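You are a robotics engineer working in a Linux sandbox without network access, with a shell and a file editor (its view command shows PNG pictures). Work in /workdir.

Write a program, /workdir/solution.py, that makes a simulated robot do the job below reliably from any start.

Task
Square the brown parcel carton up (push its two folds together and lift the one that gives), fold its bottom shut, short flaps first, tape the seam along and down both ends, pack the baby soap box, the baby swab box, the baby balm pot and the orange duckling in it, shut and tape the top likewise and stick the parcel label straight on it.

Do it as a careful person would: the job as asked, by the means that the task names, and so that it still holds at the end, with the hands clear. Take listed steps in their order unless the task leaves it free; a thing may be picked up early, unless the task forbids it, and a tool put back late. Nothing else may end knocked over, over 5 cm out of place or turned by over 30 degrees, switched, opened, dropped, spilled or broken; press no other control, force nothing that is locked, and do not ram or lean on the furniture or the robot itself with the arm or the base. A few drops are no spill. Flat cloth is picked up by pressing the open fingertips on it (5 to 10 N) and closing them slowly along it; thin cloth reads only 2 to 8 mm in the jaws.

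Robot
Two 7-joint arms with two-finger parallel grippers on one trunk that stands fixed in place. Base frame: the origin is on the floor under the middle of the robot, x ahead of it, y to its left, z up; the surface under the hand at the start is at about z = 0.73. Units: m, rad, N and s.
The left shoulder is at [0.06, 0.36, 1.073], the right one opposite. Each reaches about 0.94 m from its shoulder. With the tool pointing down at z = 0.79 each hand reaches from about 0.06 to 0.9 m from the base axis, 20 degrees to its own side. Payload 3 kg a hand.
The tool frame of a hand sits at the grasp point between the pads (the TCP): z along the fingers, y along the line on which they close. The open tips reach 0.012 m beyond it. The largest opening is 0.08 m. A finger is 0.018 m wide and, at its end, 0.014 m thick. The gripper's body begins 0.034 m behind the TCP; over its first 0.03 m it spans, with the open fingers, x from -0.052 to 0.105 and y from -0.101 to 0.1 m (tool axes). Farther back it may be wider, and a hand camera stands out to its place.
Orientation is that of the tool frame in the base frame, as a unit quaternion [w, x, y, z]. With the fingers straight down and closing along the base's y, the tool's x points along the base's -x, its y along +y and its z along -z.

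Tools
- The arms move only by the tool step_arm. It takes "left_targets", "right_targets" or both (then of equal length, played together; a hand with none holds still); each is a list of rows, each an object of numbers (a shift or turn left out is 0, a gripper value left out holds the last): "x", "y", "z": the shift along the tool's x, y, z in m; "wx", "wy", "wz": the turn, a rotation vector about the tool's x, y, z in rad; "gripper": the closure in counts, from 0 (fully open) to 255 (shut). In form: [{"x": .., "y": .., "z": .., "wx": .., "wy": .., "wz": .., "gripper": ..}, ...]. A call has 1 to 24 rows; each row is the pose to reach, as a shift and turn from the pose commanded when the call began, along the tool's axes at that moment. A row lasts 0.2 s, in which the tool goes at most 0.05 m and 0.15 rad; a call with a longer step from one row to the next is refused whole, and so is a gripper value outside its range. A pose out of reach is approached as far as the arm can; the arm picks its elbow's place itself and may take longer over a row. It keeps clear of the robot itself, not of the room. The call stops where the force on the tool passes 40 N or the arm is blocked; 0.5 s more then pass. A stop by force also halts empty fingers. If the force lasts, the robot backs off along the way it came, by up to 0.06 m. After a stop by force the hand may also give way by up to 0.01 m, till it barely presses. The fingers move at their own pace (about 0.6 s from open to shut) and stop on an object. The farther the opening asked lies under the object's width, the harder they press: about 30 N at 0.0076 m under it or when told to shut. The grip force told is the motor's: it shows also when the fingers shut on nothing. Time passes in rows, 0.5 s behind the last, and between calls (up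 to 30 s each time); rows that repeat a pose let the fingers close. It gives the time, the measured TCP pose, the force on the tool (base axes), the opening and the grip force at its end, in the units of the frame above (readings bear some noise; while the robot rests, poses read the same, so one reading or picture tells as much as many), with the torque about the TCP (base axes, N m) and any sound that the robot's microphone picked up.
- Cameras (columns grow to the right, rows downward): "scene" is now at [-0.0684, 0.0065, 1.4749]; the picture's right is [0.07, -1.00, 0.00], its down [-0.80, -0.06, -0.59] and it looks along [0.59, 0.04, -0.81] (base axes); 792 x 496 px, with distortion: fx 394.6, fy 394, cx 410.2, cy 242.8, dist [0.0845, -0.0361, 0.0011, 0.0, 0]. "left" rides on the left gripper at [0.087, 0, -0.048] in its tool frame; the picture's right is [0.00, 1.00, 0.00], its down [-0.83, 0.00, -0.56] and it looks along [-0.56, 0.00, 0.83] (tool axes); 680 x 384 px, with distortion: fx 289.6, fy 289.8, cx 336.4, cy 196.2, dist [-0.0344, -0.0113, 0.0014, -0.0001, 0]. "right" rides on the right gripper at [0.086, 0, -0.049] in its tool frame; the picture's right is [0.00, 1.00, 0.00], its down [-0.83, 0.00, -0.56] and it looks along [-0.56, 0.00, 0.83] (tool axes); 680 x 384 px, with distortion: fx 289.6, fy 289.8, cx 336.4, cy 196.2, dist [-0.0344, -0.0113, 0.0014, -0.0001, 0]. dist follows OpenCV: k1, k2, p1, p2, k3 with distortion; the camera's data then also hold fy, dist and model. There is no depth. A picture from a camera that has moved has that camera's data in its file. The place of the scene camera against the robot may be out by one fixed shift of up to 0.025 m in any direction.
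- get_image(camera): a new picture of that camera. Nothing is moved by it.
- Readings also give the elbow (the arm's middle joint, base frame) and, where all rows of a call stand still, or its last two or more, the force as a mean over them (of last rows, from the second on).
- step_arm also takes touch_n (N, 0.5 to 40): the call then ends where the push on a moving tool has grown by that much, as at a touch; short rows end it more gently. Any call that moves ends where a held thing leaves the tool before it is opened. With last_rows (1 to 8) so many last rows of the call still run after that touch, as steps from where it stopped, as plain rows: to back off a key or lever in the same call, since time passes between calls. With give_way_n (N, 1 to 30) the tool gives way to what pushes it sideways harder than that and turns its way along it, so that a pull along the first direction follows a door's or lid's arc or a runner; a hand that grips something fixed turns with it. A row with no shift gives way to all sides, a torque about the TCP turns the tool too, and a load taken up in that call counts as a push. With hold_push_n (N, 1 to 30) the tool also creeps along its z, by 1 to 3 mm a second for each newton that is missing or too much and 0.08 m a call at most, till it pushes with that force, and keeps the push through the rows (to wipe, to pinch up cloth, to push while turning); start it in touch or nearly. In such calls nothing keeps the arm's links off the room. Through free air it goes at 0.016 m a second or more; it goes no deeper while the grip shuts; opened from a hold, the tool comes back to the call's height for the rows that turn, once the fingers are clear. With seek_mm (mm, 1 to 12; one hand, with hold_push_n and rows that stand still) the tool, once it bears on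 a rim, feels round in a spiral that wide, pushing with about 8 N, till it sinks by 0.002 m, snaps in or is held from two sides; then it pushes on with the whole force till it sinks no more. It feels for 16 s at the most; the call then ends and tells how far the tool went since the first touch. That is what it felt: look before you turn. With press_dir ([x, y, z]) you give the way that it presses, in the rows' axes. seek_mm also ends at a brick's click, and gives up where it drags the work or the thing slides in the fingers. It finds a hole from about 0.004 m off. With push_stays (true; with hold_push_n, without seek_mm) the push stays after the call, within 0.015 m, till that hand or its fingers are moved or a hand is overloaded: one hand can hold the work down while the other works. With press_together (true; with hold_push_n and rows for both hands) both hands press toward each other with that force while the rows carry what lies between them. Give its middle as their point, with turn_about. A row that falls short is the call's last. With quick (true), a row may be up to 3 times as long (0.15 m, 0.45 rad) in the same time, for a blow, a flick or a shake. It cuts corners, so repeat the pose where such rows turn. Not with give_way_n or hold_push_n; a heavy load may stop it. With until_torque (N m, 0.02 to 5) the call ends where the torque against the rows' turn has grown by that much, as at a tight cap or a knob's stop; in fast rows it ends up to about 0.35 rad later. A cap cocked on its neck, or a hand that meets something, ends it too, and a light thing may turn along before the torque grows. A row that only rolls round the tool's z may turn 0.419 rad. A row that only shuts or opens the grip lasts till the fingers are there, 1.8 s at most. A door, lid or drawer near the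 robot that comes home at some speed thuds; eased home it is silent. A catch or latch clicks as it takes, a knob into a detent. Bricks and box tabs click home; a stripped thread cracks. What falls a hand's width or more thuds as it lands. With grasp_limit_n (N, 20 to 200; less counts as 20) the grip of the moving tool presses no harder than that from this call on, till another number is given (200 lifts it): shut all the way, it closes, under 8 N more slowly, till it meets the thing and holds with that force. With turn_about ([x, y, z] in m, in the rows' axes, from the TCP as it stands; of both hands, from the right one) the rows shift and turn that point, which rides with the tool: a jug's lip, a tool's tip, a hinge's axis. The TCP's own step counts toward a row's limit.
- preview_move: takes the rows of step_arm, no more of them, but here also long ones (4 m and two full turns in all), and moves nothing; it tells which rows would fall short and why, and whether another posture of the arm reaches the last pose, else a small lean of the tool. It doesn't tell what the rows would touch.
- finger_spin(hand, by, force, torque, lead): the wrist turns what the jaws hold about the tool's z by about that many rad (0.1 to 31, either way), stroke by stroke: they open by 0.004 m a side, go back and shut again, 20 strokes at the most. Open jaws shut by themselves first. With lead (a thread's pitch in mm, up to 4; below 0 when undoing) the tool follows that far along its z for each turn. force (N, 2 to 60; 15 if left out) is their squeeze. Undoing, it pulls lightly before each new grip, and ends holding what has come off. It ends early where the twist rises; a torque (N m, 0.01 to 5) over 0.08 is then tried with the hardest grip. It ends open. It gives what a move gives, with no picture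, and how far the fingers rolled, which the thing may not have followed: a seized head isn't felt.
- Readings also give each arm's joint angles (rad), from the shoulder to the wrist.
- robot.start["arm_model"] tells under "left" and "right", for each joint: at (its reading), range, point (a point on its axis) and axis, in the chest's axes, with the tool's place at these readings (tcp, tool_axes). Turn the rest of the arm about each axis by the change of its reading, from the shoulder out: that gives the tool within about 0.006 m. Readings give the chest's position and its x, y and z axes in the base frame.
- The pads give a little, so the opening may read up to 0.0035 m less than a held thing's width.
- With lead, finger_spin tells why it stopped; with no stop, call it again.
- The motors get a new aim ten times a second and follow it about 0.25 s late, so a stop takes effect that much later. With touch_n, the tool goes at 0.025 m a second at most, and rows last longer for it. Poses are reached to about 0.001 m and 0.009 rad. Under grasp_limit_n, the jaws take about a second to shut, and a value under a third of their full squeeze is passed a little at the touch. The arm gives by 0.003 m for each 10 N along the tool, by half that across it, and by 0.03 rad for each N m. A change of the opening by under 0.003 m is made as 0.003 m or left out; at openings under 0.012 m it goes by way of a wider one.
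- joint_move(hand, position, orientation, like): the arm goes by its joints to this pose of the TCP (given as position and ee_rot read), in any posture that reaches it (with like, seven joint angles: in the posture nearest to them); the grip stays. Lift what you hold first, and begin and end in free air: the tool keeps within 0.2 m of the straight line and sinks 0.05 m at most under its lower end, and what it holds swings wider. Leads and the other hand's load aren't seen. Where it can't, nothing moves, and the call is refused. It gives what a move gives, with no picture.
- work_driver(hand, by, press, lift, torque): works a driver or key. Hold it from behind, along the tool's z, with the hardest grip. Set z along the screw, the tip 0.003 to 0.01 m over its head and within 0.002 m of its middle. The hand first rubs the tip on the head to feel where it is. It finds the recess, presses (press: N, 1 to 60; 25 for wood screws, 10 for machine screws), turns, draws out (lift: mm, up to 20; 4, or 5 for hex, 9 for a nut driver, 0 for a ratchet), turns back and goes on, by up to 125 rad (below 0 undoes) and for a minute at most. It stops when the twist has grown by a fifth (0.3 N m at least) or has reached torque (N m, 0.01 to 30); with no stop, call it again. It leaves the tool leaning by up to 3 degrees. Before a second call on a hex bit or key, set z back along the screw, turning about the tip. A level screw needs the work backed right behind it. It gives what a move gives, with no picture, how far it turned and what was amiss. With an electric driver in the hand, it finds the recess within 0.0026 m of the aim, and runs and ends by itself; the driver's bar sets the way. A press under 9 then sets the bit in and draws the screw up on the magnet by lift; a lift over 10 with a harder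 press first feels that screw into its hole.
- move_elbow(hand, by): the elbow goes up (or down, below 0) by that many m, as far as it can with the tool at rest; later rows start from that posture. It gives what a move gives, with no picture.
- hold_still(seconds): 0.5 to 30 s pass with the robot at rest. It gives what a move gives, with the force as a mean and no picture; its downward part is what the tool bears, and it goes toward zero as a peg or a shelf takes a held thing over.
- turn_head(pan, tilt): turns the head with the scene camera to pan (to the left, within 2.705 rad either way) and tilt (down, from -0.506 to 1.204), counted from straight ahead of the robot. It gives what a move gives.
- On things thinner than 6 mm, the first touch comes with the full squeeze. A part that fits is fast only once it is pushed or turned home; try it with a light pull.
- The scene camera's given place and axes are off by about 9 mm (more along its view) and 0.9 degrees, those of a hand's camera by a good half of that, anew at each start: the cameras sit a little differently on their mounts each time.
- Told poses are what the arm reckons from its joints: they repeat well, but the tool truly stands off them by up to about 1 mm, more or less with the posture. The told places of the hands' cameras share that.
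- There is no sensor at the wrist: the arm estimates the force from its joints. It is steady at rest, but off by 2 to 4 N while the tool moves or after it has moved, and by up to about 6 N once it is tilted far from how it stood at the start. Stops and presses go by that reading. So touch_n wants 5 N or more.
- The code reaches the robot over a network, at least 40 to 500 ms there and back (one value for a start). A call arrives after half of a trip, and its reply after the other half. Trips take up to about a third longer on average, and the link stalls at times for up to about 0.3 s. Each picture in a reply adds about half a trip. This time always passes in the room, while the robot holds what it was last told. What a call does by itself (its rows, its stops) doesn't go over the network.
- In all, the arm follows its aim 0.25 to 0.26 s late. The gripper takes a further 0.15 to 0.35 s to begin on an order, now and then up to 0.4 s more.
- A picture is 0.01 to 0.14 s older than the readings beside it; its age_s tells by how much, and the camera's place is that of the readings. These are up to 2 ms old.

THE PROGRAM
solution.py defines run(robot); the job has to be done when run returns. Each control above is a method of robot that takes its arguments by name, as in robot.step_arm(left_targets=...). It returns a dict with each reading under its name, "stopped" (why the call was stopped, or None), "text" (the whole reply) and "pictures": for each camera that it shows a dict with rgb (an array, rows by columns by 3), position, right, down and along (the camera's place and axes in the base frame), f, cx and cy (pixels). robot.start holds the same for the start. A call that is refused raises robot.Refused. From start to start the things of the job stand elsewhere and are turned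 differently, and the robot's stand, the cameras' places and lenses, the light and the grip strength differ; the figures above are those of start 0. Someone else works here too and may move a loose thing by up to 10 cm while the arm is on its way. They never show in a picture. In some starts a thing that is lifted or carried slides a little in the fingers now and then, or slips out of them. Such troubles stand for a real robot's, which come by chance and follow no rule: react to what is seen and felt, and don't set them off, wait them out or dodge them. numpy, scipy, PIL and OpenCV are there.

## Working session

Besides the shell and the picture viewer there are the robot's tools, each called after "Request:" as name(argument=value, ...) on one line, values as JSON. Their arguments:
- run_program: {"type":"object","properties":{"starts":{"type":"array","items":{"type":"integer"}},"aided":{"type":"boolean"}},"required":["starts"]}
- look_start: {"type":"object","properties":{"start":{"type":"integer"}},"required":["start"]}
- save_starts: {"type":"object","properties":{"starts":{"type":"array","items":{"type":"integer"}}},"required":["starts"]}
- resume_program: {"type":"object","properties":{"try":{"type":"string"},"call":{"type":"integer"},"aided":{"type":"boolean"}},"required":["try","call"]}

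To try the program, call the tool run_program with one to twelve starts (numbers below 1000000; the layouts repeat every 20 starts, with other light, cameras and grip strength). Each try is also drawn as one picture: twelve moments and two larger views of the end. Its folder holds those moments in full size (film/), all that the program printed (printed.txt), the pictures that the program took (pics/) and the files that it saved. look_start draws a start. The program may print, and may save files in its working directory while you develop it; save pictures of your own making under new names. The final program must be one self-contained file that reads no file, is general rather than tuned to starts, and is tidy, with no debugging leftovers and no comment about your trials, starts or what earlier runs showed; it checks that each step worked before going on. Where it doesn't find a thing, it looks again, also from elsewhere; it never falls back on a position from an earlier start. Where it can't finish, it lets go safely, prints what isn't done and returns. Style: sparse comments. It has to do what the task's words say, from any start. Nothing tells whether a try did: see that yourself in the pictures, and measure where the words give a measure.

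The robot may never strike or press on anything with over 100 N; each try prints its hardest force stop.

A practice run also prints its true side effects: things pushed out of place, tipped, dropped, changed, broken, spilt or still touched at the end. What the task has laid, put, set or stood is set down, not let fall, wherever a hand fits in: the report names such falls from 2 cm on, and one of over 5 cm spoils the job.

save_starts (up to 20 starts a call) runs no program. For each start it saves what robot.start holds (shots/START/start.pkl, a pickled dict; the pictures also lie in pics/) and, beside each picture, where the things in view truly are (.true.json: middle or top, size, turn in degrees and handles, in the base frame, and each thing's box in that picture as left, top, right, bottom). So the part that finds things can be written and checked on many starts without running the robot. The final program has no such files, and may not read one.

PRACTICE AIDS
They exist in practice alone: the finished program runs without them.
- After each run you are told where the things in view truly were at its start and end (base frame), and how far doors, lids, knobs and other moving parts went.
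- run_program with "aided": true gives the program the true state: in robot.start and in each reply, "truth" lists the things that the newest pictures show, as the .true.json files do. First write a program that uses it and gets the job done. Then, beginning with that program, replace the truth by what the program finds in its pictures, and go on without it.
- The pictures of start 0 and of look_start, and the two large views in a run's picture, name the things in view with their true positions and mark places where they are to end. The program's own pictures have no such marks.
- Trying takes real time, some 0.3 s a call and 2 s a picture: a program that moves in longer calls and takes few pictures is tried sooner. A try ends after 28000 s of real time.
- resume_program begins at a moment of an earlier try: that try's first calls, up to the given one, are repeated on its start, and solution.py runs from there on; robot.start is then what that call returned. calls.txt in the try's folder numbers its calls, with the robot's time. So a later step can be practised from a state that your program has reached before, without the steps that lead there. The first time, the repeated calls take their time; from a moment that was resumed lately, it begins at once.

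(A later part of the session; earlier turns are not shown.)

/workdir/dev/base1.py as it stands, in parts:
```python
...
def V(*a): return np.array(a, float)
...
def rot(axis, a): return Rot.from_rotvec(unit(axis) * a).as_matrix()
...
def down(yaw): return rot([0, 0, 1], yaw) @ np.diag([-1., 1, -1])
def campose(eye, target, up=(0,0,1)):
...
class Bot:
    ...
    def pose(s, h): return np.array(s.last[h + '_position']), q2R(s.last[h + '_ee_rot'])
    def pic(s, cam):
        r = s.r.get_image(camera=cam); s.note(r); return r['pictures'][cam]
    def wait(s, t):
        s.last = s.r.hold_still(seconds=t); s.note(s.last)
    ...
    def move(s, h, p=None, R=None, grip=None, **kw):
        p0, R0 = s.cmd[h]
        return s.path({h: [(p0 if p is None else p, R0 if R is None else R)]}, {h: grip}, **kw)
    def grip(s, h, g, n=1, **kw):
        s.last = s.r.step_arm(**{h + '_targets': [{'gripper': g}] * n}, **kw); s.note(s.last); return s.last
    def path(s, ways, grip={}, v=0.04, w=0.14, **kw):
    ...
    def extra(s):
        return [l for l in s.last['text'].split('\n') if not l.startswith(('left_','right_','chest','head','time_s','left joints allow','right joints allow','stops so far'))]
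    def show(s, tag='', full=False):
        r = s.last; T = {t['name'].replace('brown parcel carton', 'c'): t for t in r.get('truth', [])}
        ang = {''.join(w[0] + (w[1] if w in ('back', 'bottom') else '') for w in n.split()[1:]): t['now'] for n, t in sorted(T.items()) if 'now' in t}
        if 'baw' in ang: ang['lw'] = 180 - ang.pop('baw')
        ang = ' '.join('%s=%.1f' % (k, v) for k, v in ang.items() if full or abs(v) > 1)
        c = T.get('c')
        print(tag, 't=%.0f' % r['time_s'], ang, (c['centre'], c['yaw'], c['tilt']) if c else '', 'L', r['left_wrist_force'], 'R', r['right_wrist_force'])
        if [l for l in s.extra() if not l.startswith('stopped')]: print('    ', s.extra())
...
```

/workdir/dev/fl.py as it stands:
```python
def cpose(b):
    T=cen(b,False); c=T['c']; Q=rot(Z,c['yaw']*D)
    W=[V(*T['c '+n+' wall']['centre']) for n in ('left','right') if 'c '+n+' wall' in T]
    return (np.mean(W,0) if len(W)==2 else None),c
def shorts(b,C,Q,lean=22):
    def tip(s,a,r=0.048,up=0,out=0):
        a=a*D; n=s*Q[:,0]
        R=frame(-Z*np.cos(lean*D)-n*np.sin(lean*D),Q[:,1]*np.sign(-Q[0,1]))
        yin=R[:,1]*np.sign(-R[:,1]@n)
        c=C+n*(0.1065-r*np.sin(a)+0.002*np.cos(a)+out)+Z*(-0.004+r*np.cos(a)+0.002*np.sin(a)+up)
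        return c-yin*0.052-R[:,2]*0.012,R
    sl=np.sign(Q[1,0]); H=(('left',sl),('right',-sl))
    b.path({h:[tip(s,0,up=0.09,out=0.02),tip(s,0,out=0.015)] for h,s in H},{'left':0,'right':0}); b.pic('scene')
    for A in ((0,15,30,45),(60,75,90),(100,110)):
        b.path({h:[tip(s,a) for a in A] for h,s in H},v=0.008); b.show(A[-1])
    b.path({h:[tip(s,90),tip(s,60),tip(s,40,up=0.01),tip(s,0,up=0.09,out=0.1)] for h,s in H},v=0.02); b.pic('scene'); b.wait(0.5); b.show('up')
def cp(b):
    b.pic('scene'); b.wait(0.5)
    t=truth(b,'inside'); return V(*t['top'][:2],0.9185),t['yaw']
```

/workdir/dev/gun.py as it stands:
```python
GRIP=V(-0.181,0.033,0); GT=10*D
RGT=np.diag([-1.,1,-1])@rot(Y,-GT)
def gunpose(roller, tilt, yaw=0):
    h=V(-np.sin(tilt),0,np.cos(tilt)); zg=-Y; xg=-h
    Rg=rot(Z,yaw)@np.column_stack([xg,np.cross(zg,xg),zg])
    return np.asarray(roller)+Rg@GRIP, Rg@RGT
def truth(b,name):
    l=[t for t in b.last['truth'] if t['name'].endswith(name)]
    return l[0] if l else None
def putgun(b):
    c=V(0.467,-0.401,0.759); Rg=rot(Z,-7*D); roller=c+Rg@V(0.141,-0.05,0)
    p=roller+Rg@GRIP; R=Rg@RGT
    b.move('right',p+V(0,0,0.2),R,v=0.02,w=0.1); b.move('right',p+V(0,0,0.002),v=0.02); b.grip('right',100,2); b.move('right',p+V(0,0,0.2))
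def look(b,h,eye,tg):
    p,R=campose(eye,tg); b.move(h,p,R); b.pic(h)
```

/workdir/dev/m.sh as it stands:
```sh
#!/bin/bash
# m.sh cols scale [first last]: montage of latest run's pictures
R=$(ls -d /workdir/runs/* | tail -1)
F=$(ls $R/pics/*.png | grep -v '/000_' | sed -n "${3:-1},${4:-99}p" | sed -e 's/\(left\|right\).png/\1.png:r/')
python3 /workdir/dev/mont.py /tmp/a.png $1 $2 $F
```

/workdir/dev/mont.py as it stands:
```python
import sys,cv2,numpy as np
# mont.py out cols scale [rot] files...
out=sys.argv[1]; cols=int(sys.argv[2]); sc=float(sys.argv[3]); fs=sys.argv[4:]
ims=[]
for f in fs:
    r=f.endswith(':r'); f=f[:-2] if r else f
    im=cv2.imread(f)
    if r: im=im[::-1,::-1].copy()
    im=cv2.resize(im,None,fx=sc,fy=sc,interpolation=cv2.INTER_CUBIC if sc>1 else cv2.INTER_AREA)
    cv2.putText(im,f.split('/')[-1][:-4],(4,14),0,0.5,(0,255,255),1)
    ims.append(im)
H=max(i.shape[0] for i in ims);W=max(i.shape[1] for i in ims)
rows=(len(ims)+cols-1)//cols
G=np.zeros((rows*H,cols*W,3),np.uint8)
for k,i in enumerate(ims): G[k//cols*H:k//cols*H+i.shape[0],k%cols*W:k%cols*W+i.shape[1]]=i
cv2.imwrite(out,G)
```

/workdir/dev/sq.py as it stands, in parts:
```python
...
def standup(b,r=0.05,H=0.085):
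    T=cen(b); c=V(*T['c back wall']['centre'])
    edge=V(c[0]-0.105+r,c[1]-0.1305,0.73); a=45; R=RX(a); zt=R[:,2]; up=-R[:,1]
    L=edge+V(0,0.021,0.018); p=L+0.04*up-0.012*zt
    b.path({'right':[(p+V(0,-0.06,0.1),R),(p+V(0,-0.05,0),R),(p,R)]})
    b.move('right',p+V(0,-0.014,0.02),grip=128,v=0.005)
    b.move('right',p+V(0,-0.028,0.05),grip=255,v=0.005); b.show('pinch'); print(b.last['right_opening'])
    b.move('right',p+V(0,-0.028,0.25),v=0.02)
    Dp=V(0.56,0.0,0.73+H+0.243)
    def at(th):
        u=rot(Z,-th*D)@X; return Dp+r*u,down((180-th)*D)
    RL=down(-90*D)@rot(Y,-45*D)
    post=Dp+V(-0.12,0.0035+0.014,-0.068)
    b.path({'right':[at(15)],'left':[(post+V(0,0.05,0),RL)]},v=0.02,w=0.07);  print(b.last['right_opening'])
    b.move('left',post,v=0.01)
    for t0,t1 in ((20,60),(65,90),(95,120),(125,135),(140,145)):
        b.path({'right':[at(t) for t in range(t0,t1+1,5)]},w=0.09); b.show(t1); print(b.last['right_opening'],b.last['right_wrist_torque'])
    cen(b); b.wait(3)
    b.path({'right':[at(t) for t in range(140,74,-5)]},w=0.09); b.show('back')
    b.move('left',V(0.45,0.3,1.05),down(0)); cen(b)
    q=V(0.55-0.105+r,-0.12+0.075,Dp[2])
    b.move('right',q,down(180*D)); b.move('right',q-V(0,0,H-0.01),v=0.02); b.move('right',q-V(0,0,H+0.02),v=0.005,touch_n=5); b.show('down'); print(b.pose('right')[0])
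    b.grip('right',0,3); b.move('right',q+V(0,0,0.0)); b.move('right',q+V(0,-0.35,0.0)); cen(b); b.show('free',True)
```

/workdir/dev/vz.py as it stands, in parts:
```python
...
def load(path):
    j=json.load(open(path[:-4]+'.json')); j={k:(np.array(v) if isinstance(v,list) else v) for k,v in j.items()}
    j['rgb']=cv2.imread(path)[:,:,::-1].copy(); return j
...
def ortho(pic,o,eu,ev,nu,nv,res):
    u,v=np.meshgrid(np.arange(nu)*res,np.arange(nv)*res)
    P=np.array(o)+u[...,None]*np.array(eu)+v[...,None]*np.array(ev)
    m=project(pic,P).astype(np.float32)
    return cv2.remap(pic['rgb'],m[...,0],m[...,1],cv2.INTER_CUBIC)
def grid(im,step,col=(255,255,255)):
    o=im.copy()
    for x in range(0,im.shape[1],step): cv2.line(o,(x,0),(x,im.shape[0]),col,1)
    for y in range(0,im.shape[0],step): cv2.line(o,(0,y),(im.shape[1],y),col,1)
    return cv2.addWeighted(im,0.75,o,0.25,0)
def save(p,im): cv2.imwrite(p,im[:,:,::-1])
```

View /tmp/a.png

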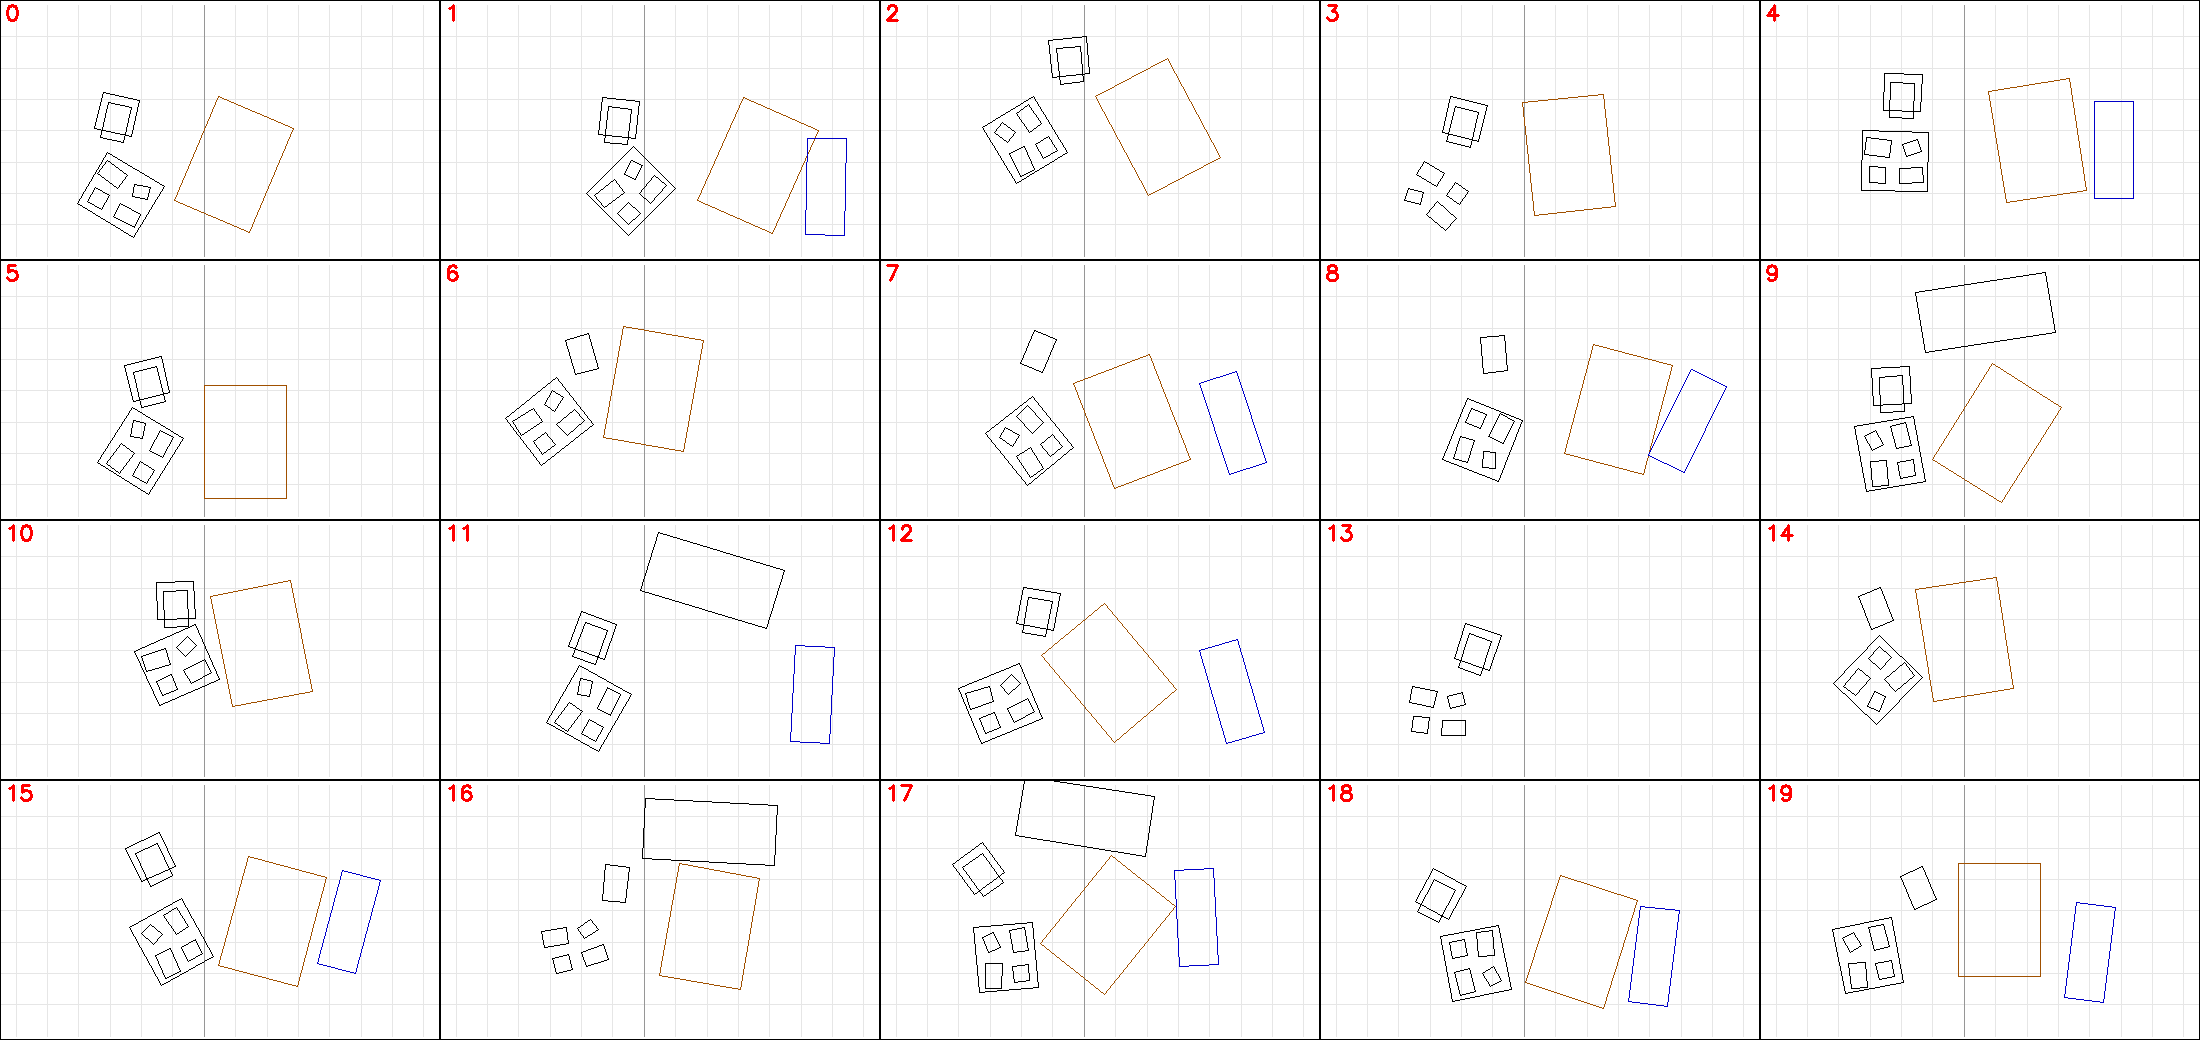

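View /workdir/runs/037_start19/film.png

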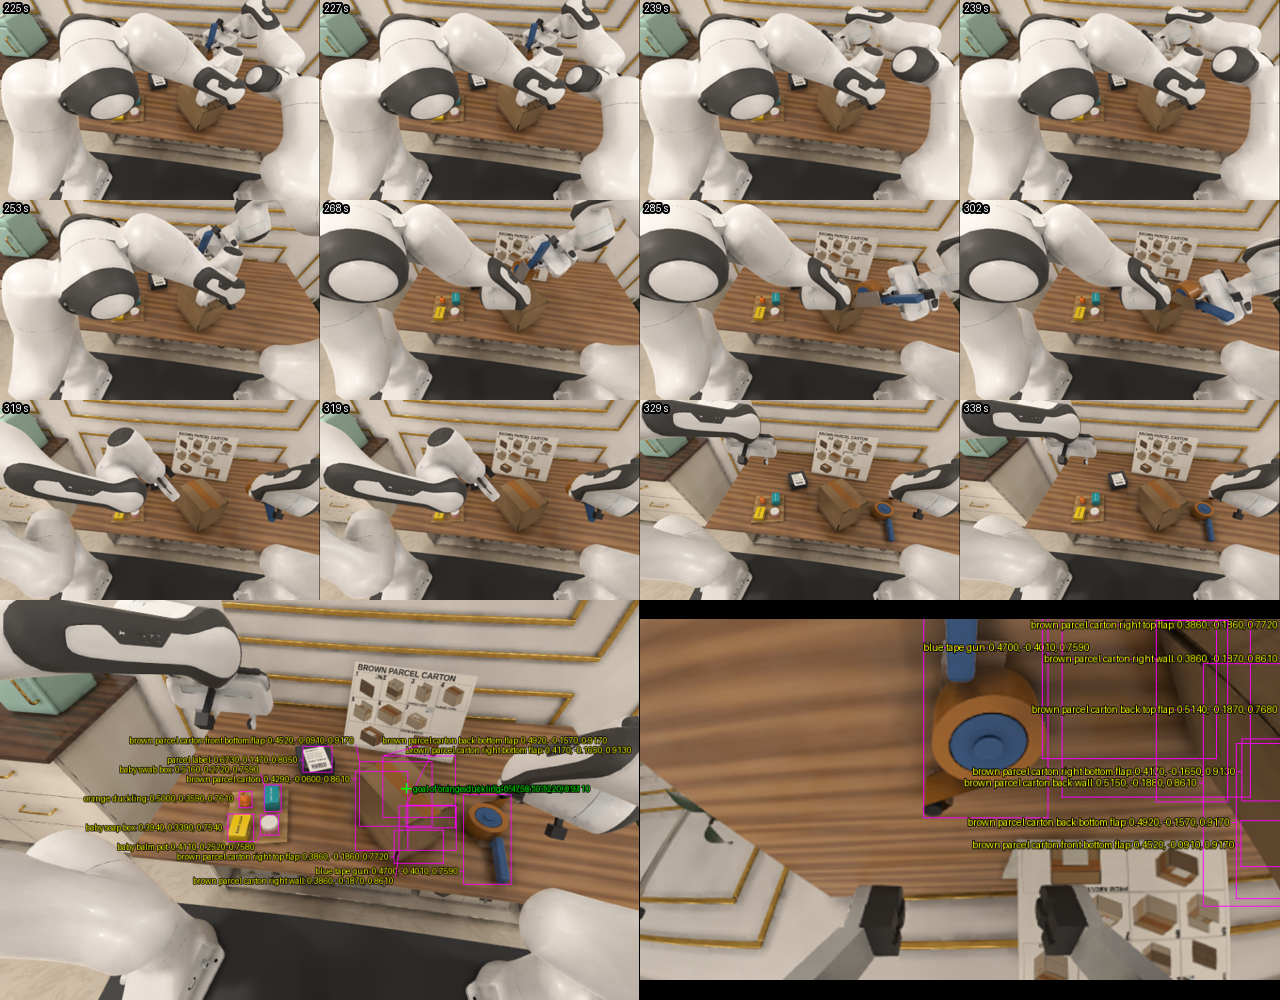

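```bash
cd /workdir; R=runs/036_start19/pics; python3 dev/mont.py /tmp/a.png 2 1.0 $R/207_left.png:r $R/212_left.png:r $R/174_right.png:r runs/037_start19/pics/228_left.png:r; python3 - <<'EOF'
import cv2
a=cv2.imread('/workdir/runs/037_start19/film/07_302s.png'); print(a.shape)
h,w=a.shape[:2]
c=a[int(h*.3):int(h*.75),int(w*.55):]
b=cv2.imread('/workdir/runs/037_start19/film/06_285s.png')[int(h*.3):int(h*.75),int(w*.55):]
import numpy as np
cv2.imwrite('/tmp/b.png',cv2.resize(np.hstack([b,c]),None,fx=2,fy=2,interpolation=cv2.INTER_CUBIC))
EOF
```

```text
(400, 640, 3)
```

View /tmp/a.png

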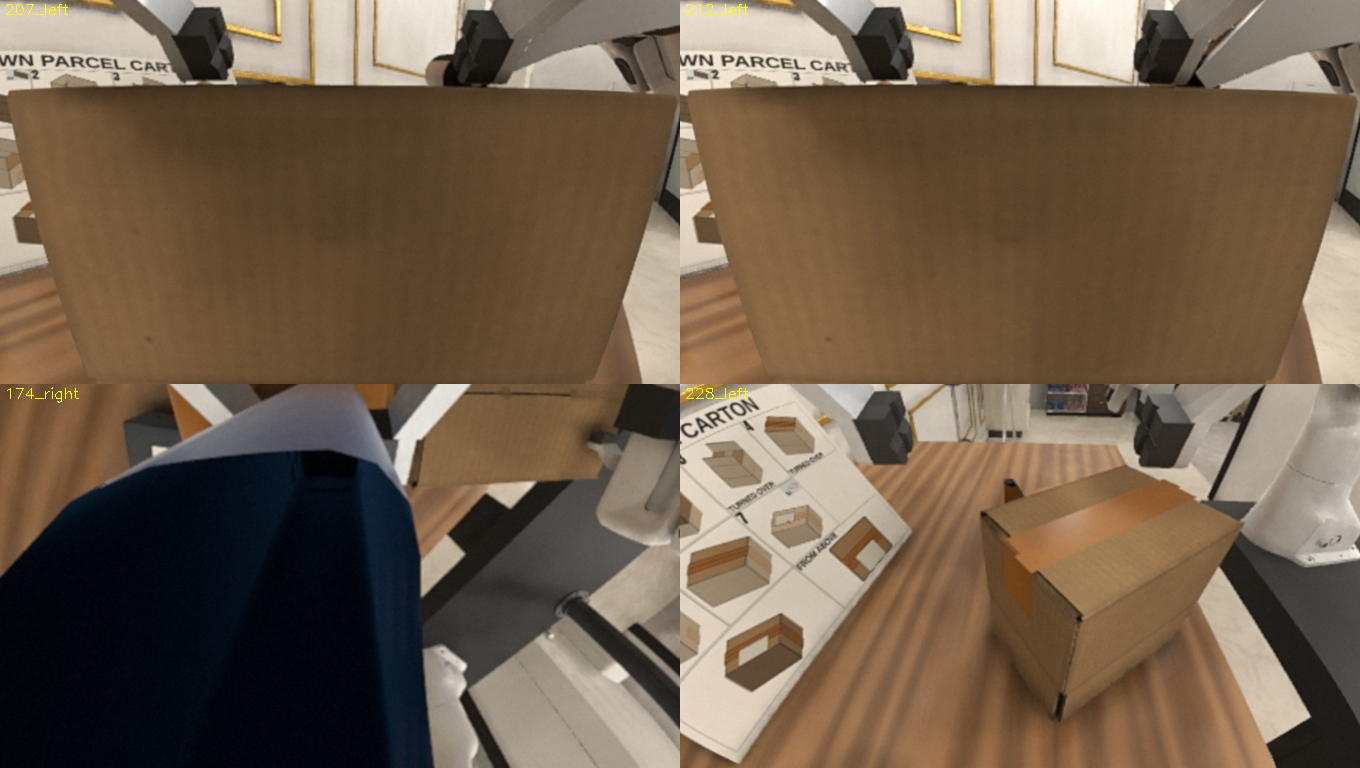

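View /tmp/b.png

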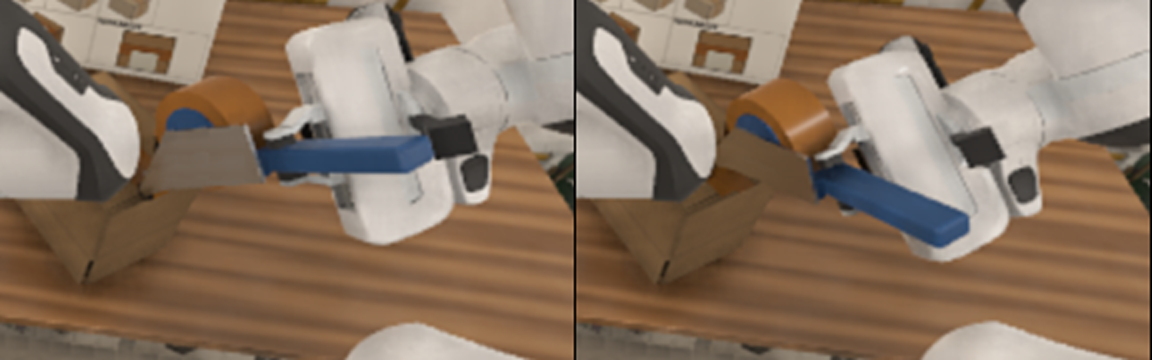

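```bash
cd /workdir; sed -n '130,165p' runs/037*/calls.txt | tr '\n' ';'
```

```text
130 225.5 s get_image;131 226.9 s hold_still;132 227.2 s get_image;133 227.6 s get_image;134 229.0 s hold_still;135 230.0 s step_arm;136 232.5 s step_arm;137 234.1 s step_arm;138 235.4 s hold_still;139 236.8 s step_arm;140 238.0 s step_arm;141 239.2 s step_arm;142 240.1 s step_arm;143 241.7 s step_arm;144 243.5 s step_arm;145 245.3 s step_arm;146 247.7 s step_arm;147 250.7 s step_arm;148 253.3 s step_arm;149 255.3 s step_arm;150 256.9 s step_arm;151 261.1 s step_arm;152 262.4 s step_arm;153 263.8 s step_arm;154 266.0 s step_arm;155 268.2 s step_arm;156 270.4 s step_arm;157 272.6 s step_arm;158 274.4 s step_arm;159 276.0 s step_arm;160 277.9 s step_arm;161 281.1 s step_arm;162 285.3 s step_arm;163 289.1 s step_arm;164 290.9 s step_arm;165 291.9 s step_arm;
```

```bash
cd /workdir; cat > dev/e20.py <<'EOF'
def run(robot):
    global RGT
    b = Bot(robot); C=V(0.474,-0.122,0.9185); az=36; Q=rot(Z,az*D)
    RGT=down(0)@rot(Y,-19.19*D)
    def G(x,z,t=0,y=0): return gunpose(C+Q@V(x,y,z),t*D,az*D)
    b.cmd['right']=G(-0.085,0.012,15)
    def F(): return V(*b.last['right_wrist_force'])@Q
    def sh(t): 
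        print(np.round(t,4),F().round(1),(V(*b.last['right_wrist_torque'])@Q)[1].round(2),b.last['right_opening'],b.extra())
    for x in (-0.1,-0.106,-0.110,-0.113,-0.116,-0.119,-0.122):
        b.move('right',*G(x,0.012,15),v=0.004); sh((x,0.012,15))
    for x,z,t in ((-0.122,0.008,15),(-0.122,0.004,15),(-0.122,0.0,20),(-0.122,-0.004,25),(-0.120,-0.008,35),(-0.118,-0.012,45),(-0.116,-0.016,55),(-0.113,-0.02,55),(-0.112,-0.03,55),(-0.112,-0.05,55),(-0.125,-0.05,55),(-0.135,-0.05,55),(-0.145,-0.05,45),(-0.155,-0.04,30),(-0.16,0,15),(-0.17,0.04,10)):
        b.move('right',*G(x,z,t),v=0.004,w=0.06); sh((x,z,t))
    p,R=b.cmd['left']
    b.move('left',p+V(0,0,0.02),v=0.005); b.move('left',p+Q@V(0,0.15,0.15))
    b.move('right',*G(0,0.1,10,-0.2))
    putgun(b); b.move('left',V(0.45,0.3,1.1),down(0)); b.pic('scene'); b.wait(0.5); b.show('end',True)
    b.move('left',*campose(C+Q@V(-0.17,0.1,0.15),C+Q@V(-0.1,0,-0.02),up=X)); b.pic('left')
    b.move('left',V(0.45,0.3,1.1),down(0))
EOF
cat dev/base1.py dev/sq.py dev/fl.py dev/gun.py dev/e20.py > solution.py
```

```text
(no output)
```

Request:
resume_program(try="037_start19", call=158, aided=true)

```text
start 19: the program ran to its end; ended at 344 s after 36 calls; force stops 1, the hardest at 40 N; side effects: none; picture: runs/038_start19/film.png
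truly, at the start (base frame, m): brown parcel carton middle [0.496, -0.112, 0.732], turned 0.0 degrees; baby soap box middle [0.394, 0.339, 0.754], turned 5.0 degrees; brown parcel carton inside top [0.496, -0.162, 0.808], turned 0.0 degrees; baby swab box middle [0.516, 0.272, 0.759], turned 15.0 degrees; baby balm pot middle [0.411, 0.252, 0.758], turned -79.0 degrees; orange duckling middle [0.5, 0.359, 0.761], turned -149.0 degrees; parcel label middle [0.673, 0.147, 0.805], turned -67.0 degrees; brown parcel carton left bottom flap middle [0.466, -0.202, 0.738], turned to 0.0 degrees (shut 90.0, open 0.0); brown parcel carton left wall middle [0.465, -0.112, 0.738], turned to 2.0 degrees (shut 90.0, open 0.0); brown parcel carton front bottom flap middle [0.496, -0.206, 0.732], turned to 0.0 degrees (shut 90.0, open 0.0); brown parcel carton back bottom flap middle [0.646, -0.206, 0.741], turned to 0.0 degrees (shut 90.0, open 0.0); brown parcel carton back wall middle [0.645, -0.112, 0.741], turned to 178.0 degrees (shut 90.0, open 0.0); brown parcel carton left top flap middle [0.465, -0.022, 0.738], turned to 0.0 degrees (shut 90.0, open 0.0); gift board middle [0.457, 0.307, 0.734], turned -79.0 degrees; brown parcel carton front top flap middle [0.495, -0.018, 0.732], turned to 0.0 degrees (shut 90.0, open 0.0); blue tape gun middle [0.467, -0.401, 0.759], turned -7.0 degrees
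truly, at the end (base frame, m): brown parcel carton middle [0.438, -0.054, 0.861], turned -141.0 degrees; baby soap box middle [0.394, 0.339, 0.754], turned 5.0 degrees; brown parcel carton inside top [0.486, -0.114, 0.911], turned -141.0 degrees; baby swab box middle [0.516, 0.272, 0.759], turned 15.0 degrees; baby balm pot middle [0.411, 0.252, 0.758], turned -79.0 degrees; orange duckling middle [0.5, 0.359, 0.761], turned -149.0 degrees; parcel label middle [0.673, 0.147, 0.805], turned -67.0 degrees; blue tape gun middle [0.457, -0.4, 0.759], turned -7.0 degrees; brown parcel carton right wall middle [0.401, -0.182, 0.861], turned to 87.7 degrees (shut 90.0, open 0.0); brown parcel carton right bottom flap middle [0.432, -0.16, 0.913], turned to 89.9 degrees (shut 90.0, open 0.0); brown parcel carton back wall middle [0.53, -0.177, 0.861], turned to 92.3 degrees (shut 90.0, open 0.0); brown parcel carton back bottom flap middle [0.506, -0.147, 0.917], turned to 90.2 degrees (shut 90.0, open 0.0); brown parcel carton right top flap middle [0.401, -0.182, 0.772], turned to 0.8 degrees (shut 90.0, open 0.0); brown parcel carton back top flap middle [0.53, -0.177, 0.768], turned to 1.2 degrees (shut 90.0, open 0.0); brown parcel carton front bottom flap middle [0.462, -0.084, 0.917], turned to 90.2 degrees (shut 90.0, open 0.0); brown parcel carton left bottom flap middle [0.537, -0.071, 0.913], turned to 89.9 degrees (shut 90.0, open 0.0)
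truly, parts that move: brown parcel carton left bottom flap turns from 90 (shut) to 0 (open) degrees: 0 at the start, 0 to 90 on the way, 89.9 at the end; brown parcel carton left wall turns from 90 (shut) to 0 (open) degrees: 2 at the start, 2 to 87.7 on the way, 87.7 at the end; brown parcel carton front bottom flap turns from 90 (shut) to 0 (open) degrees: 0 at the start, 0 to 90.3 on the way, 90.2 at the end; brown parcel carton back bottom flap turns from 90 (shut) to 0 (open) degrees: 0 at the start, 0 to 90.3 on the way, 90.2 at the end; brown parcel carton back wall turns from 90 (shut) to 0 (open) degrees: 178 at the start, 92.3 to 178 on the way, 92.3 at the end; brown parcel carton left top flap turns from 90 (shut) to 0 (open) degrees: 0 at the start, 0 to 0 on the way, 0 at the end; brown parcel carton front top flap turns from 90 (shut) to 0 (open) degrees: 0 at the start, -0.1 to 1 on the way, -0 at the end; brown parcel carton right bottom flap turns from 90 (shut) to 0 (open) degrees: 89.9 at the start, 89.9 to 90 on the way, 89.9 at the end
[-0.1    0.012 15.   ] [2.6 0.9 9.5] -0.05 0.0221 ['heard: rip']
[-0.106  0.012 15.   ] [ 2.8 -0.6  5.8] 0.09 0.0221 []
[-0.11   0.012 15.   ] [ 2.3 -1.2  5.6] 0.1 0.0221 []
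[-0.113  0.012 15.   ] [ 1.9 -0.4  2.4] 0.29 0.0221 []
[-0.116  0.012 15.   ] [ 1.6 -0.5  1.3] 0.26 0.0221 []
[-0.119  0.012 15.   ] [ 1.4 -0.1  0.6] 0.29 0.0221 []
[-0.122  0.012 15.   ] [1.6 0.5 1. ] 0.32 0.0221 []
[-0.122  0.008 15.   ] [2.  1.1 1.5] 0.31 0.0221 []
[-0.122  0.004 15.   ] [0.2 1.3 3. ] 0.35 0.0221 []
[-0.122  0.    20.   ] [-2.   2.5 11.5] 0.66 0.0221 []
[-0.122 -0.004 25.   ] [-4.9  2.7 19.3] 0.49 0.0221 ['heard: rip']
[-0.12  -0.008 35.   ] [-12.1   2.6  25.8] 0.54 0.0221 []
[-0.118 -0.012 45.   ] [-16.3   1.   24.8] 0.6 0.0221 []
[-0.116 -0.016 55.   ] [-19.3  -0.5  24.5] 0.2 0.0218 []
[-0.113 -0.02  55.   ] [-21.8  -1.2  27.8] 0.02 0.0218 []
[-0.112 -0.03  55.   ] [-20.2   0.6  27.1] -0.26 0.0224 []
  stop: stopped in row 4 (right hand): the force on the tool passed its limit 
[-0.112 -0.05  55.   ] [ 1.6 -0.2  1.3] 0.43 0.0227 ['stopped in row 4 (right hand): the force on the tool passed its limit at 40 N (the readings are from after the stop); the commanded pose is now the measured one']
[-0.125 -0.05  55.   ] [1.7 0.8 2.7] 0.49 0.0227 []
[-0.135 -0.05  55.   ] [3.2 1.9 1.6] 0.41 0.0227 []
[-0.145 -0.05  45.   ] [0.7 0.8 1.2] 0.44 0.0227 []
[-0.155 -0.04  30.   ] [ 0.4  1.2 -0.6] 0.23 0.0224 []
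[-0.16  0.   15.  ] [ 0.2  1.5 -0.2] 0.17 0.0221 []
[-0.17  0.04 10.  ] [ 0.5 -0.3  1.1] 0.11 0.0221 []
end t=337 babof=90.2 batf=1.2 fbof=90.2 lbof=89.9 rbof=89.9 rtf=0.8 rw=87.7 lw=87.7 ([0.438, -0.054, 0.861], -141.0, 90) L [0.5, -3.0, -3.2] R [1.9, -1.1, 1.4]
  !short left 0.009 [0.86, 0.106, 0.138, 2.128, 0.175, 0.73, 0.888] ['left hand out of reach, approached as far as the arm can: row 12 (row 12: the arm would meet the other arm; short by 0.004 m and 0.0 rad)']
```

```bash
cd /workdir; cat dev/vz.py | head -60; ls pics | head; grep -l "gun" runs/*/solution.py | head -20
```

```text
import json,cv2,numpy as np
def load(path):
    j=json.load(open(path[:-4]+'.json')); j={k:(np.array(v) if isinstance(v,list) else v) for k,v in j.items()}
    j['rgb']=cv2.imread(path)[:,:,::-1].copy(); return j
def project(pic,P):
    d=np.asarray(P,float)-pic['position']
    z=d@pic['along']; x=d@pic['right']/z; y=d@pic['down']/z
    k1,k2,p1,p2,k3=pic['dist']; r2=x*x+y*y; g=1+r2*(k1+r2*(k2+r2*k3))
    u=(x*g+2*p1*x*y+p2*(r2+2*x*x))*pic['f']+pic['cx']; v=(y*g+p1*(r2+2*y*y)+2*p2*x*y)*pic['fy']+pic['cy']
    bad=(z<0.01)|(r2>2.6)
    return np.stack([np.where(bad,-1e4,u),np.where(bad,-1e4,v)],-1)
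def ray(pic,uv):
    K=np.array([[pic['f'],0,pic['cx']],[0,pic['fy'],pic['cy']],[0,0,1]])
    n=cv2.undistortPointsIter(np.array(uv,float).reshape(-1,1,2),K,np.array(pic['dist'],float),None,None,(3,30,1e-9)).reshape(-1,2)
    return n[:,:1]*pic['right']+n[:,1:]*pic['down']+pic['along']
def onz(pic,uv,z):
    r=ray(pic,uv); return pic['position']+r*((z-pic['position'][2])/r[:,2:])
def ortho(pic,o,eu,ev,nu,nv,res):
    u,v=np.meshgrid(np.arange(nu)*res,np.arange(nv)*res)
    P=np.array(o)+u[...,None]*np.array(eu)+v[...,None]*np.array(ev)
    m=project(pic,P).astype(np.float32)
    return cv2.remap(pic['rgb'],m[...,0],m[...,1],cv2.INTER_CUBIC)
def grid(im,step,col=(255,255,255)):
    o=im.copy()
    for x in range(0,im.shape[1],step): cv2.line(o,(x,0),(x,im.shape[0]),col,1)
    for y in range(0,im.shape[0],step): cv2.line(o,(0,y),(im.shape[1],y),col,1)
    return cv2.addWeighted(im,0.75,o,0.25,0)
def save(p,im): cv2.imwrite(p,im[:,:,::-1])
runs/012_start19/solution.py
runs/013_start19/solution.py
runs/014_start19/solution.py
runs/030_start19/solution.py
runs/031_start19/solution.py
runs/032_start19/solution.py
runs/033_start19/solution.py
runs/034_start19/solution.py
runs/035_start19/solution.py
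runs/036_start19/solution.py
runs/037_start19/solution.py
runs/038_start19/solution.py
```

```bash
cd /workdir; cat > dev/e21.py <<'EOF'
def run(robot):
    global RGT
    b = Bot(robot)
    c=V(0.467,-0.401,0.759); Rg=rot(Z,-7*D); roller=c+Rg@V(0.141,-0.05,0)
    tg=roller+Rg@V(-0.01,0.015,0)
    b.move('right',*campose(tg+V(0,0,0.25),tg,up=-X)); b.pic('right')
    b.move('right',*campose(tg+V(0,0,0.14),tg,up=-X)); b.pic('right')
    b.move('right',tg+V(-0.1,0,0.3),down(0))
    RGT=down(0)@rot(Y,-5*D)
    p=roller+Rg@GRIP; R=Rg@RGT
    b.move('right',p+V(0,0,0.12),R,grip=100)
    b.move('right',p,R,v=0.03); b.grip('right',255,2); b.move('right',p+V(0,0,0.20),R,v=0.02)
    RGT=down(0)@rot(Y,-19*D)
    P=V(0.55,-0.05,0.92)
    b.move('right',*gunpose(P,0,0),v=0.03,w=0.1)
    b.move('left',*campose(P+V(0,0.25,0.03),P+V(0,0,0.03),up=-Z)); b.pic('left')
    b.move('left',*campose(P+V(0,0.15,0.0),P+V(0,0,0.0),up=-Z)); b.pic('left')
    b.move('right',*gunpose(P,0,-40*D),v=0.03,w=0.1); b.pic('left')
    b.move('right',*gunpose(P,0,50*D),v=0.03,w=0.1); b.pic('left'); b.pic('scene')
    print(truth(b,'gun'), b.pose('right'))
EOF
cat dev/base1.py dev/sq.py dev/fl.py dev/gun.py dev/e21.py > solution.py
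```

```text
(no output)
```

Request:
run_program(starts=[19], aided=true)

```text
start 19: the program ran to its end; ended at 30 s after 19 calls; force stops 1, the hardest at 62 N; side effects: pc board is still touched; picture: runs/039_start19/film.png
truly, at the start (base frame, m): brown parcel carton middle [0.496, -0.112, 0.732], turned 0.0 degrees; baby soap box middle [0.394, 0.339, 0.754], turned 5.0 degrees; brown parcel carton inside top [0.496, -0.162, 0.808], turned 0.0 degrees; baby swab box middle [0.516, 0.272, 0.759], turned 15.0 degrees; baby balm pot middle [0.411, 0.252, 0.758], turned -79.0 degrees; orange duckling middle [0.5, 0.359, 0.761], turned -149.0 degrees; parcel label middle [0.673, 0.147, 0.805], turned -67.0 degrees; brown parcel carton left bottom flap middle [0.466, -0.202, 0.738], turned to 0.0 degrees (shut 90.0, open 0.0); brown parcel carton left wall middle [0.465, -0.112, 0.738], turned to 2.0 degrees (shut 90.0, open 0.0); brown parcel carton front bottom flap middle [0.496, -0.206, 0.732], turned to 0.0 degrees (shut 90.0, open 0.0); brown parcel carton back bottom flap middle [0.646, -0.206, 0.741], turned to 0.0 degrees (shut 90.0, open 0.0); brown parcel carton back wall middle [0.645, -0.112, 0.741], turned to 178.0 degrees (shut 90.0, open 0.0); brown parcel carton left top flap middle [0.465, -0.022, 0.738], turned to 0.0 degrees (shut 90.0, open 0.0); gift board middle [0.457, 0.307, 0.734], turned -79.0 degrees; brown parcel carton front top flap middle [0.495, -0.018, 0.732], turned to 0.0 degrees (shut 90.0, open 0.0); blue tape gun middle [0.467, -0.401, 0.759], turned -7.0 degrees
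truly, at the end (base frame, m): brown parcel carton middle [0.496, -0.112, 0.732], turned 0.0 degrees; baby soap box middle [0.397, 0.33, 0.754], turned 4.0 degrees; brown parcel carton inside top [0.496, -0.162, 0.808], turned 0.0 degrees; baby swab box middle [0.495, 0.242, 0.759], turned 18.0 degrees; baby balm pot middle [0.412, 0.244, 0.758], turned -80.0 degrees; orange duckling middle [0.502, 0.349, 0.761], turned -150.0 degrees; parcel label middle [0.673, 0.147, 0.805], turned -67.0 degrees; blue tape gun middle [0.449, -0.401, 0.759], turned 2.0 degrees; label feeder middle [0.696, 0.158, 0.767], turned -67.0 degrees; brown parcel carton front top flap middle [0.495, -0.018, 0.732], turned to 0.0 degrees (shut 90.0, open 0.0); brown parcel carton back top flap middle [0.645, -0.018, 0.741], turned to 0.0 degrees (shut 90.0, open 0.0); brown parcel carton left top flap middle [0.465, -0.022, 0.738], turned to 0.0 degrees (shut 90.0, open 0.0); brown parcel carton left bottom flap middle [0.466, -0.202, 0.738], turned to 0.0 degrees (shut 90.0, open 0.0); brown parcel carton front bottom flap middle [0.496, -0.206, 0.732], turned to 0.0 degrees (shut 90.0, open 0.0); gift board middle [0.458, 0.297, 0.734], turned -80.0 degrees; brown parcel carton back wall middle [0.645, -0.112, 0.741], turned to 178.0 degrees (shut 90.0, open 0.0)
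truly, parts that move: brown parcel carton left bottom flap turns from 90 (shut) to 0 (open) degrees: 0 at the start, 0 to 0 on the way, 0 at the end; brown parcel carton left wall turns from 90 (shut) to 0 (open) degrees: 2 at the start, 2 to 2 on the way, 2 at the end; brown parcel carton front bottom flap turns from 90 (shut) to 0 (open) degrees: 0 at the start, 0 to 0 on the way, 0 at the end; brown parcel carton back bottom flap turns from 90 (shut) to 0 (open) degrees: 0 at the start, 0 to 0 on the way, 0 at the end; brown parcel carton back wall turns from 90 (shut) to 0 (open) degrees: 178 at the start, 178 to 178 on the way, 178 at the end; brown parcel carton left top flap turns from 90 (shut) to 0 (open) degrees: 0 at the start, 0 to 0 on the way, 0 at the end; brown parcel carton front top flap turns from 90 (shut) to 0 (open) degrees: 0 at the start, 0 to 0 on the way, 0 at the end; brown parcel carton right bottom flap turns from 90 (shut) to 0 (open) degrees: -0 at the start, -0 to -0 on the way, -0 at the end
  !short right 0.14 [-1.007, 0.422, 0.656, 2.053, -2.855, -0.569, -2.124] ['right hand out of reach, approached as far as the arm can: row 11 (row 11: joint 5, 6 at its end (1 is at the shoulder); short by 0.007 m and 0.07 rad)']
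  !short right 0.101 [-0.977, 0.408, 0.639, 2.07, -2.876, -0.571, -2.22] ['right hand out of reach, approached as far as the arm can: row 2 (row 2: joint 5, 6 at its end (1 is at the shoulder); short by 0.008 m and 0.14 rad)']
  stop: stopped in row 11 (right hand): the force on the tool passed its limit
  !short right 0.064 [0.281, 0.234, -0.513, 2.292, -2.876, -0.572, -3.381] ['right hand out of reach, approached as far as the arm can: row 6 (row 6: joint 5, 6 at its end (1 is at the shoulder); short by 0.009 m and 0.017 rad)']
  !short right 0.442 [0.284, 0.227, -0.518, 2.297, -2.862, -0.571, -3.386] ['right hand out of reach, approached as far as the arm can: row 1 (row 1: joint 5, 6 at its end (1 is at the shoulder); short by 0.02 m and 0.087 rad)']
  stop: stopped in row 18 (left hand): the arm was blocked (hand on something 
  stop: stopped in row 2 (left hand): the arm was blocked (hand on something o
  !short right 0.419 [0.283, 0.229, -0.513, 2.295, -2.85, -0.572, -3.384] ['right hand out of reach, approached as far as the arm can: row 1 (row 1: joint 5, 6 at its end (1 is at the shoulder); short by 0.016 m and 0.087 rad)', 'the left wrist leant on something, up to 11 N', 'hardest press of base, trunk or arm so far: 35 N']
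  !short right 0.455 [0.29, 0.227, -0.515, 2.299, -2.852, -0.571, -3.368] ['right hand out of reach, approached as far as the arm can: row 1 (row 1: joint 5, 6 at its end (1 is at the shoulder); short by 0.027 m and 0.087 rad)', 'the left wrist leant on something, up to 10 N', 'hardest press of base, trunk or arm so far: 35 N']
{'name': 'blue tape gun', 'centre': [0.449, -0.401, 0.759], 'size': [0.307, 0.125, 0.058], 'yaw': 2.0, 'tilt': 0, 'foot_top_z': [0.73, 0.788], 'handles': [[0.356, -0.422, 0.759]]} (array([ 0.4322, -0.4065,  0.8968]), array([[-0.9712,  0.2167,  0.099 ],
       [ 0.2199,  0.9752,  0.0232],
       [-0.0915,  0.0443, -0.9948]]))
```

```bash
cd /workdir; ./dev/m.sh 2 1.0 1 6
```

```text
(no output)
```

View /tmp/a.png

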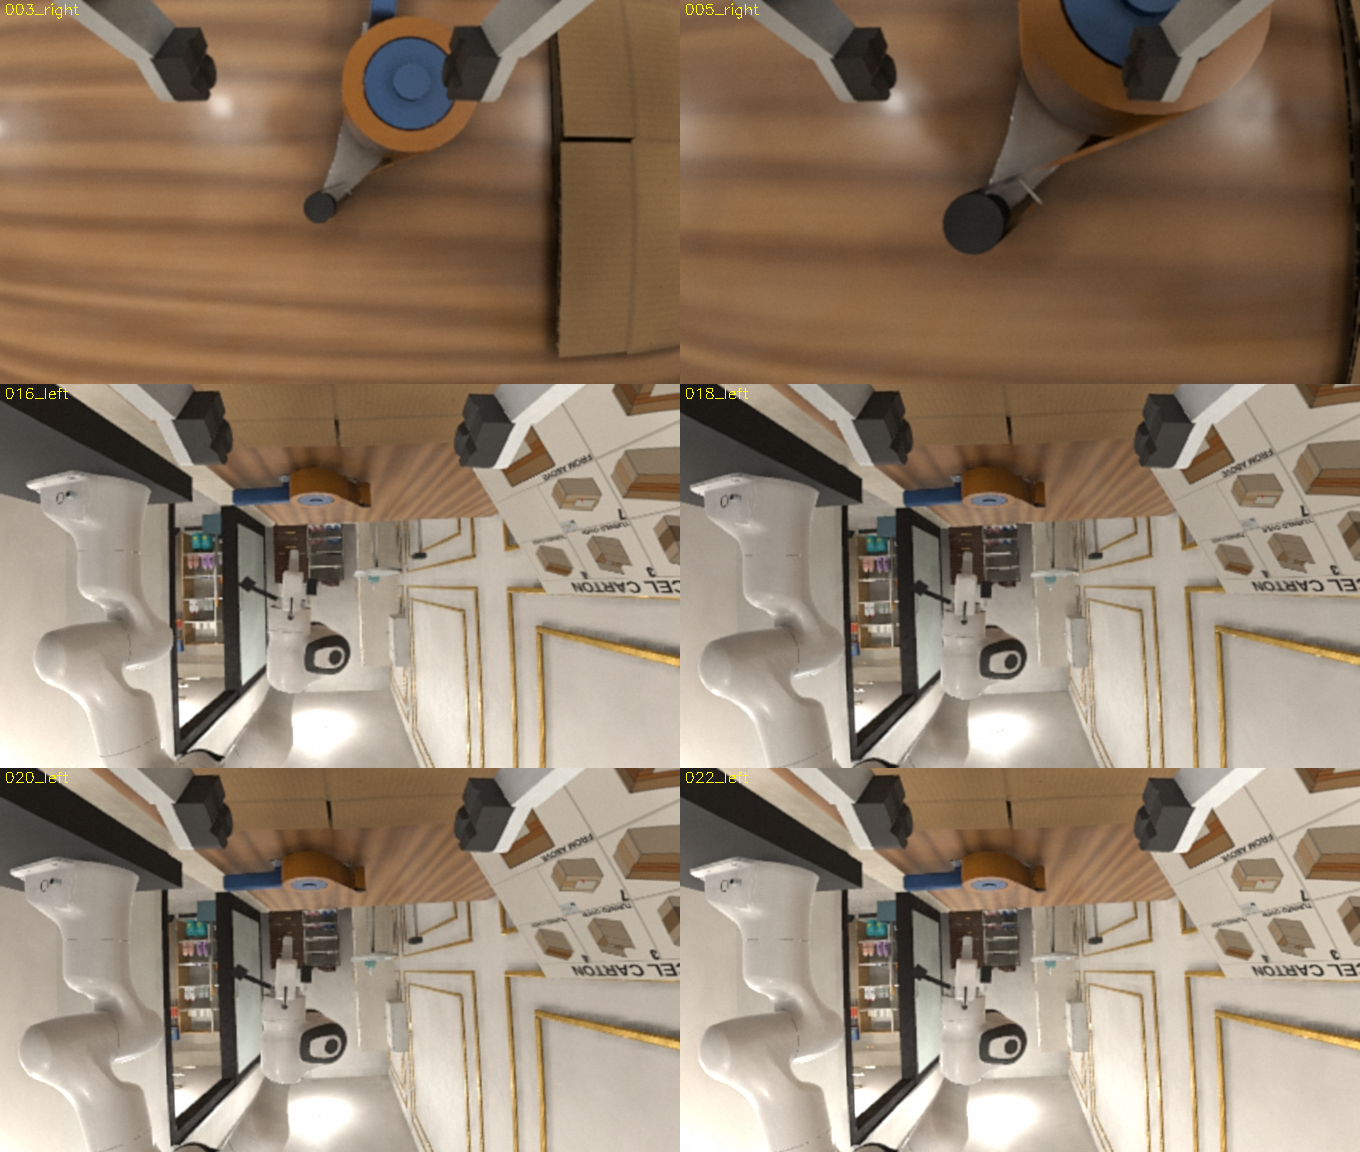

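```bash
cd /workdir; cat > /tmp/g.py <<'EOF'
import sys; sys.path.insert(0,'dev')
from vz import *
exec(open('dev/base1.py').read().split('class Bot')[0])
c=V(0.467,-0.401,0.759); Rg=rot(Z,-7*D); roller=c+Rg@V(0.141,-0.05,0)
ims=[]
for n in ('003','005'):
    p=load(f'runs/039_start19/pics/{n}_right.png'); print(p['position'])
    ims.append(grid(ortho(p,roller+Rg@V(-0.1,0.08,0.024),Rg[:,0],-Rg[:,1],560,480,0.00025),40))
save('/tmp/a.png',np.hstack(ims))
EOF
python3 /tmp/g.py
```

```text
[ 0.5915 -0.4513  1.0097]
[ 0.5914 -0.4514  0.8997]
```

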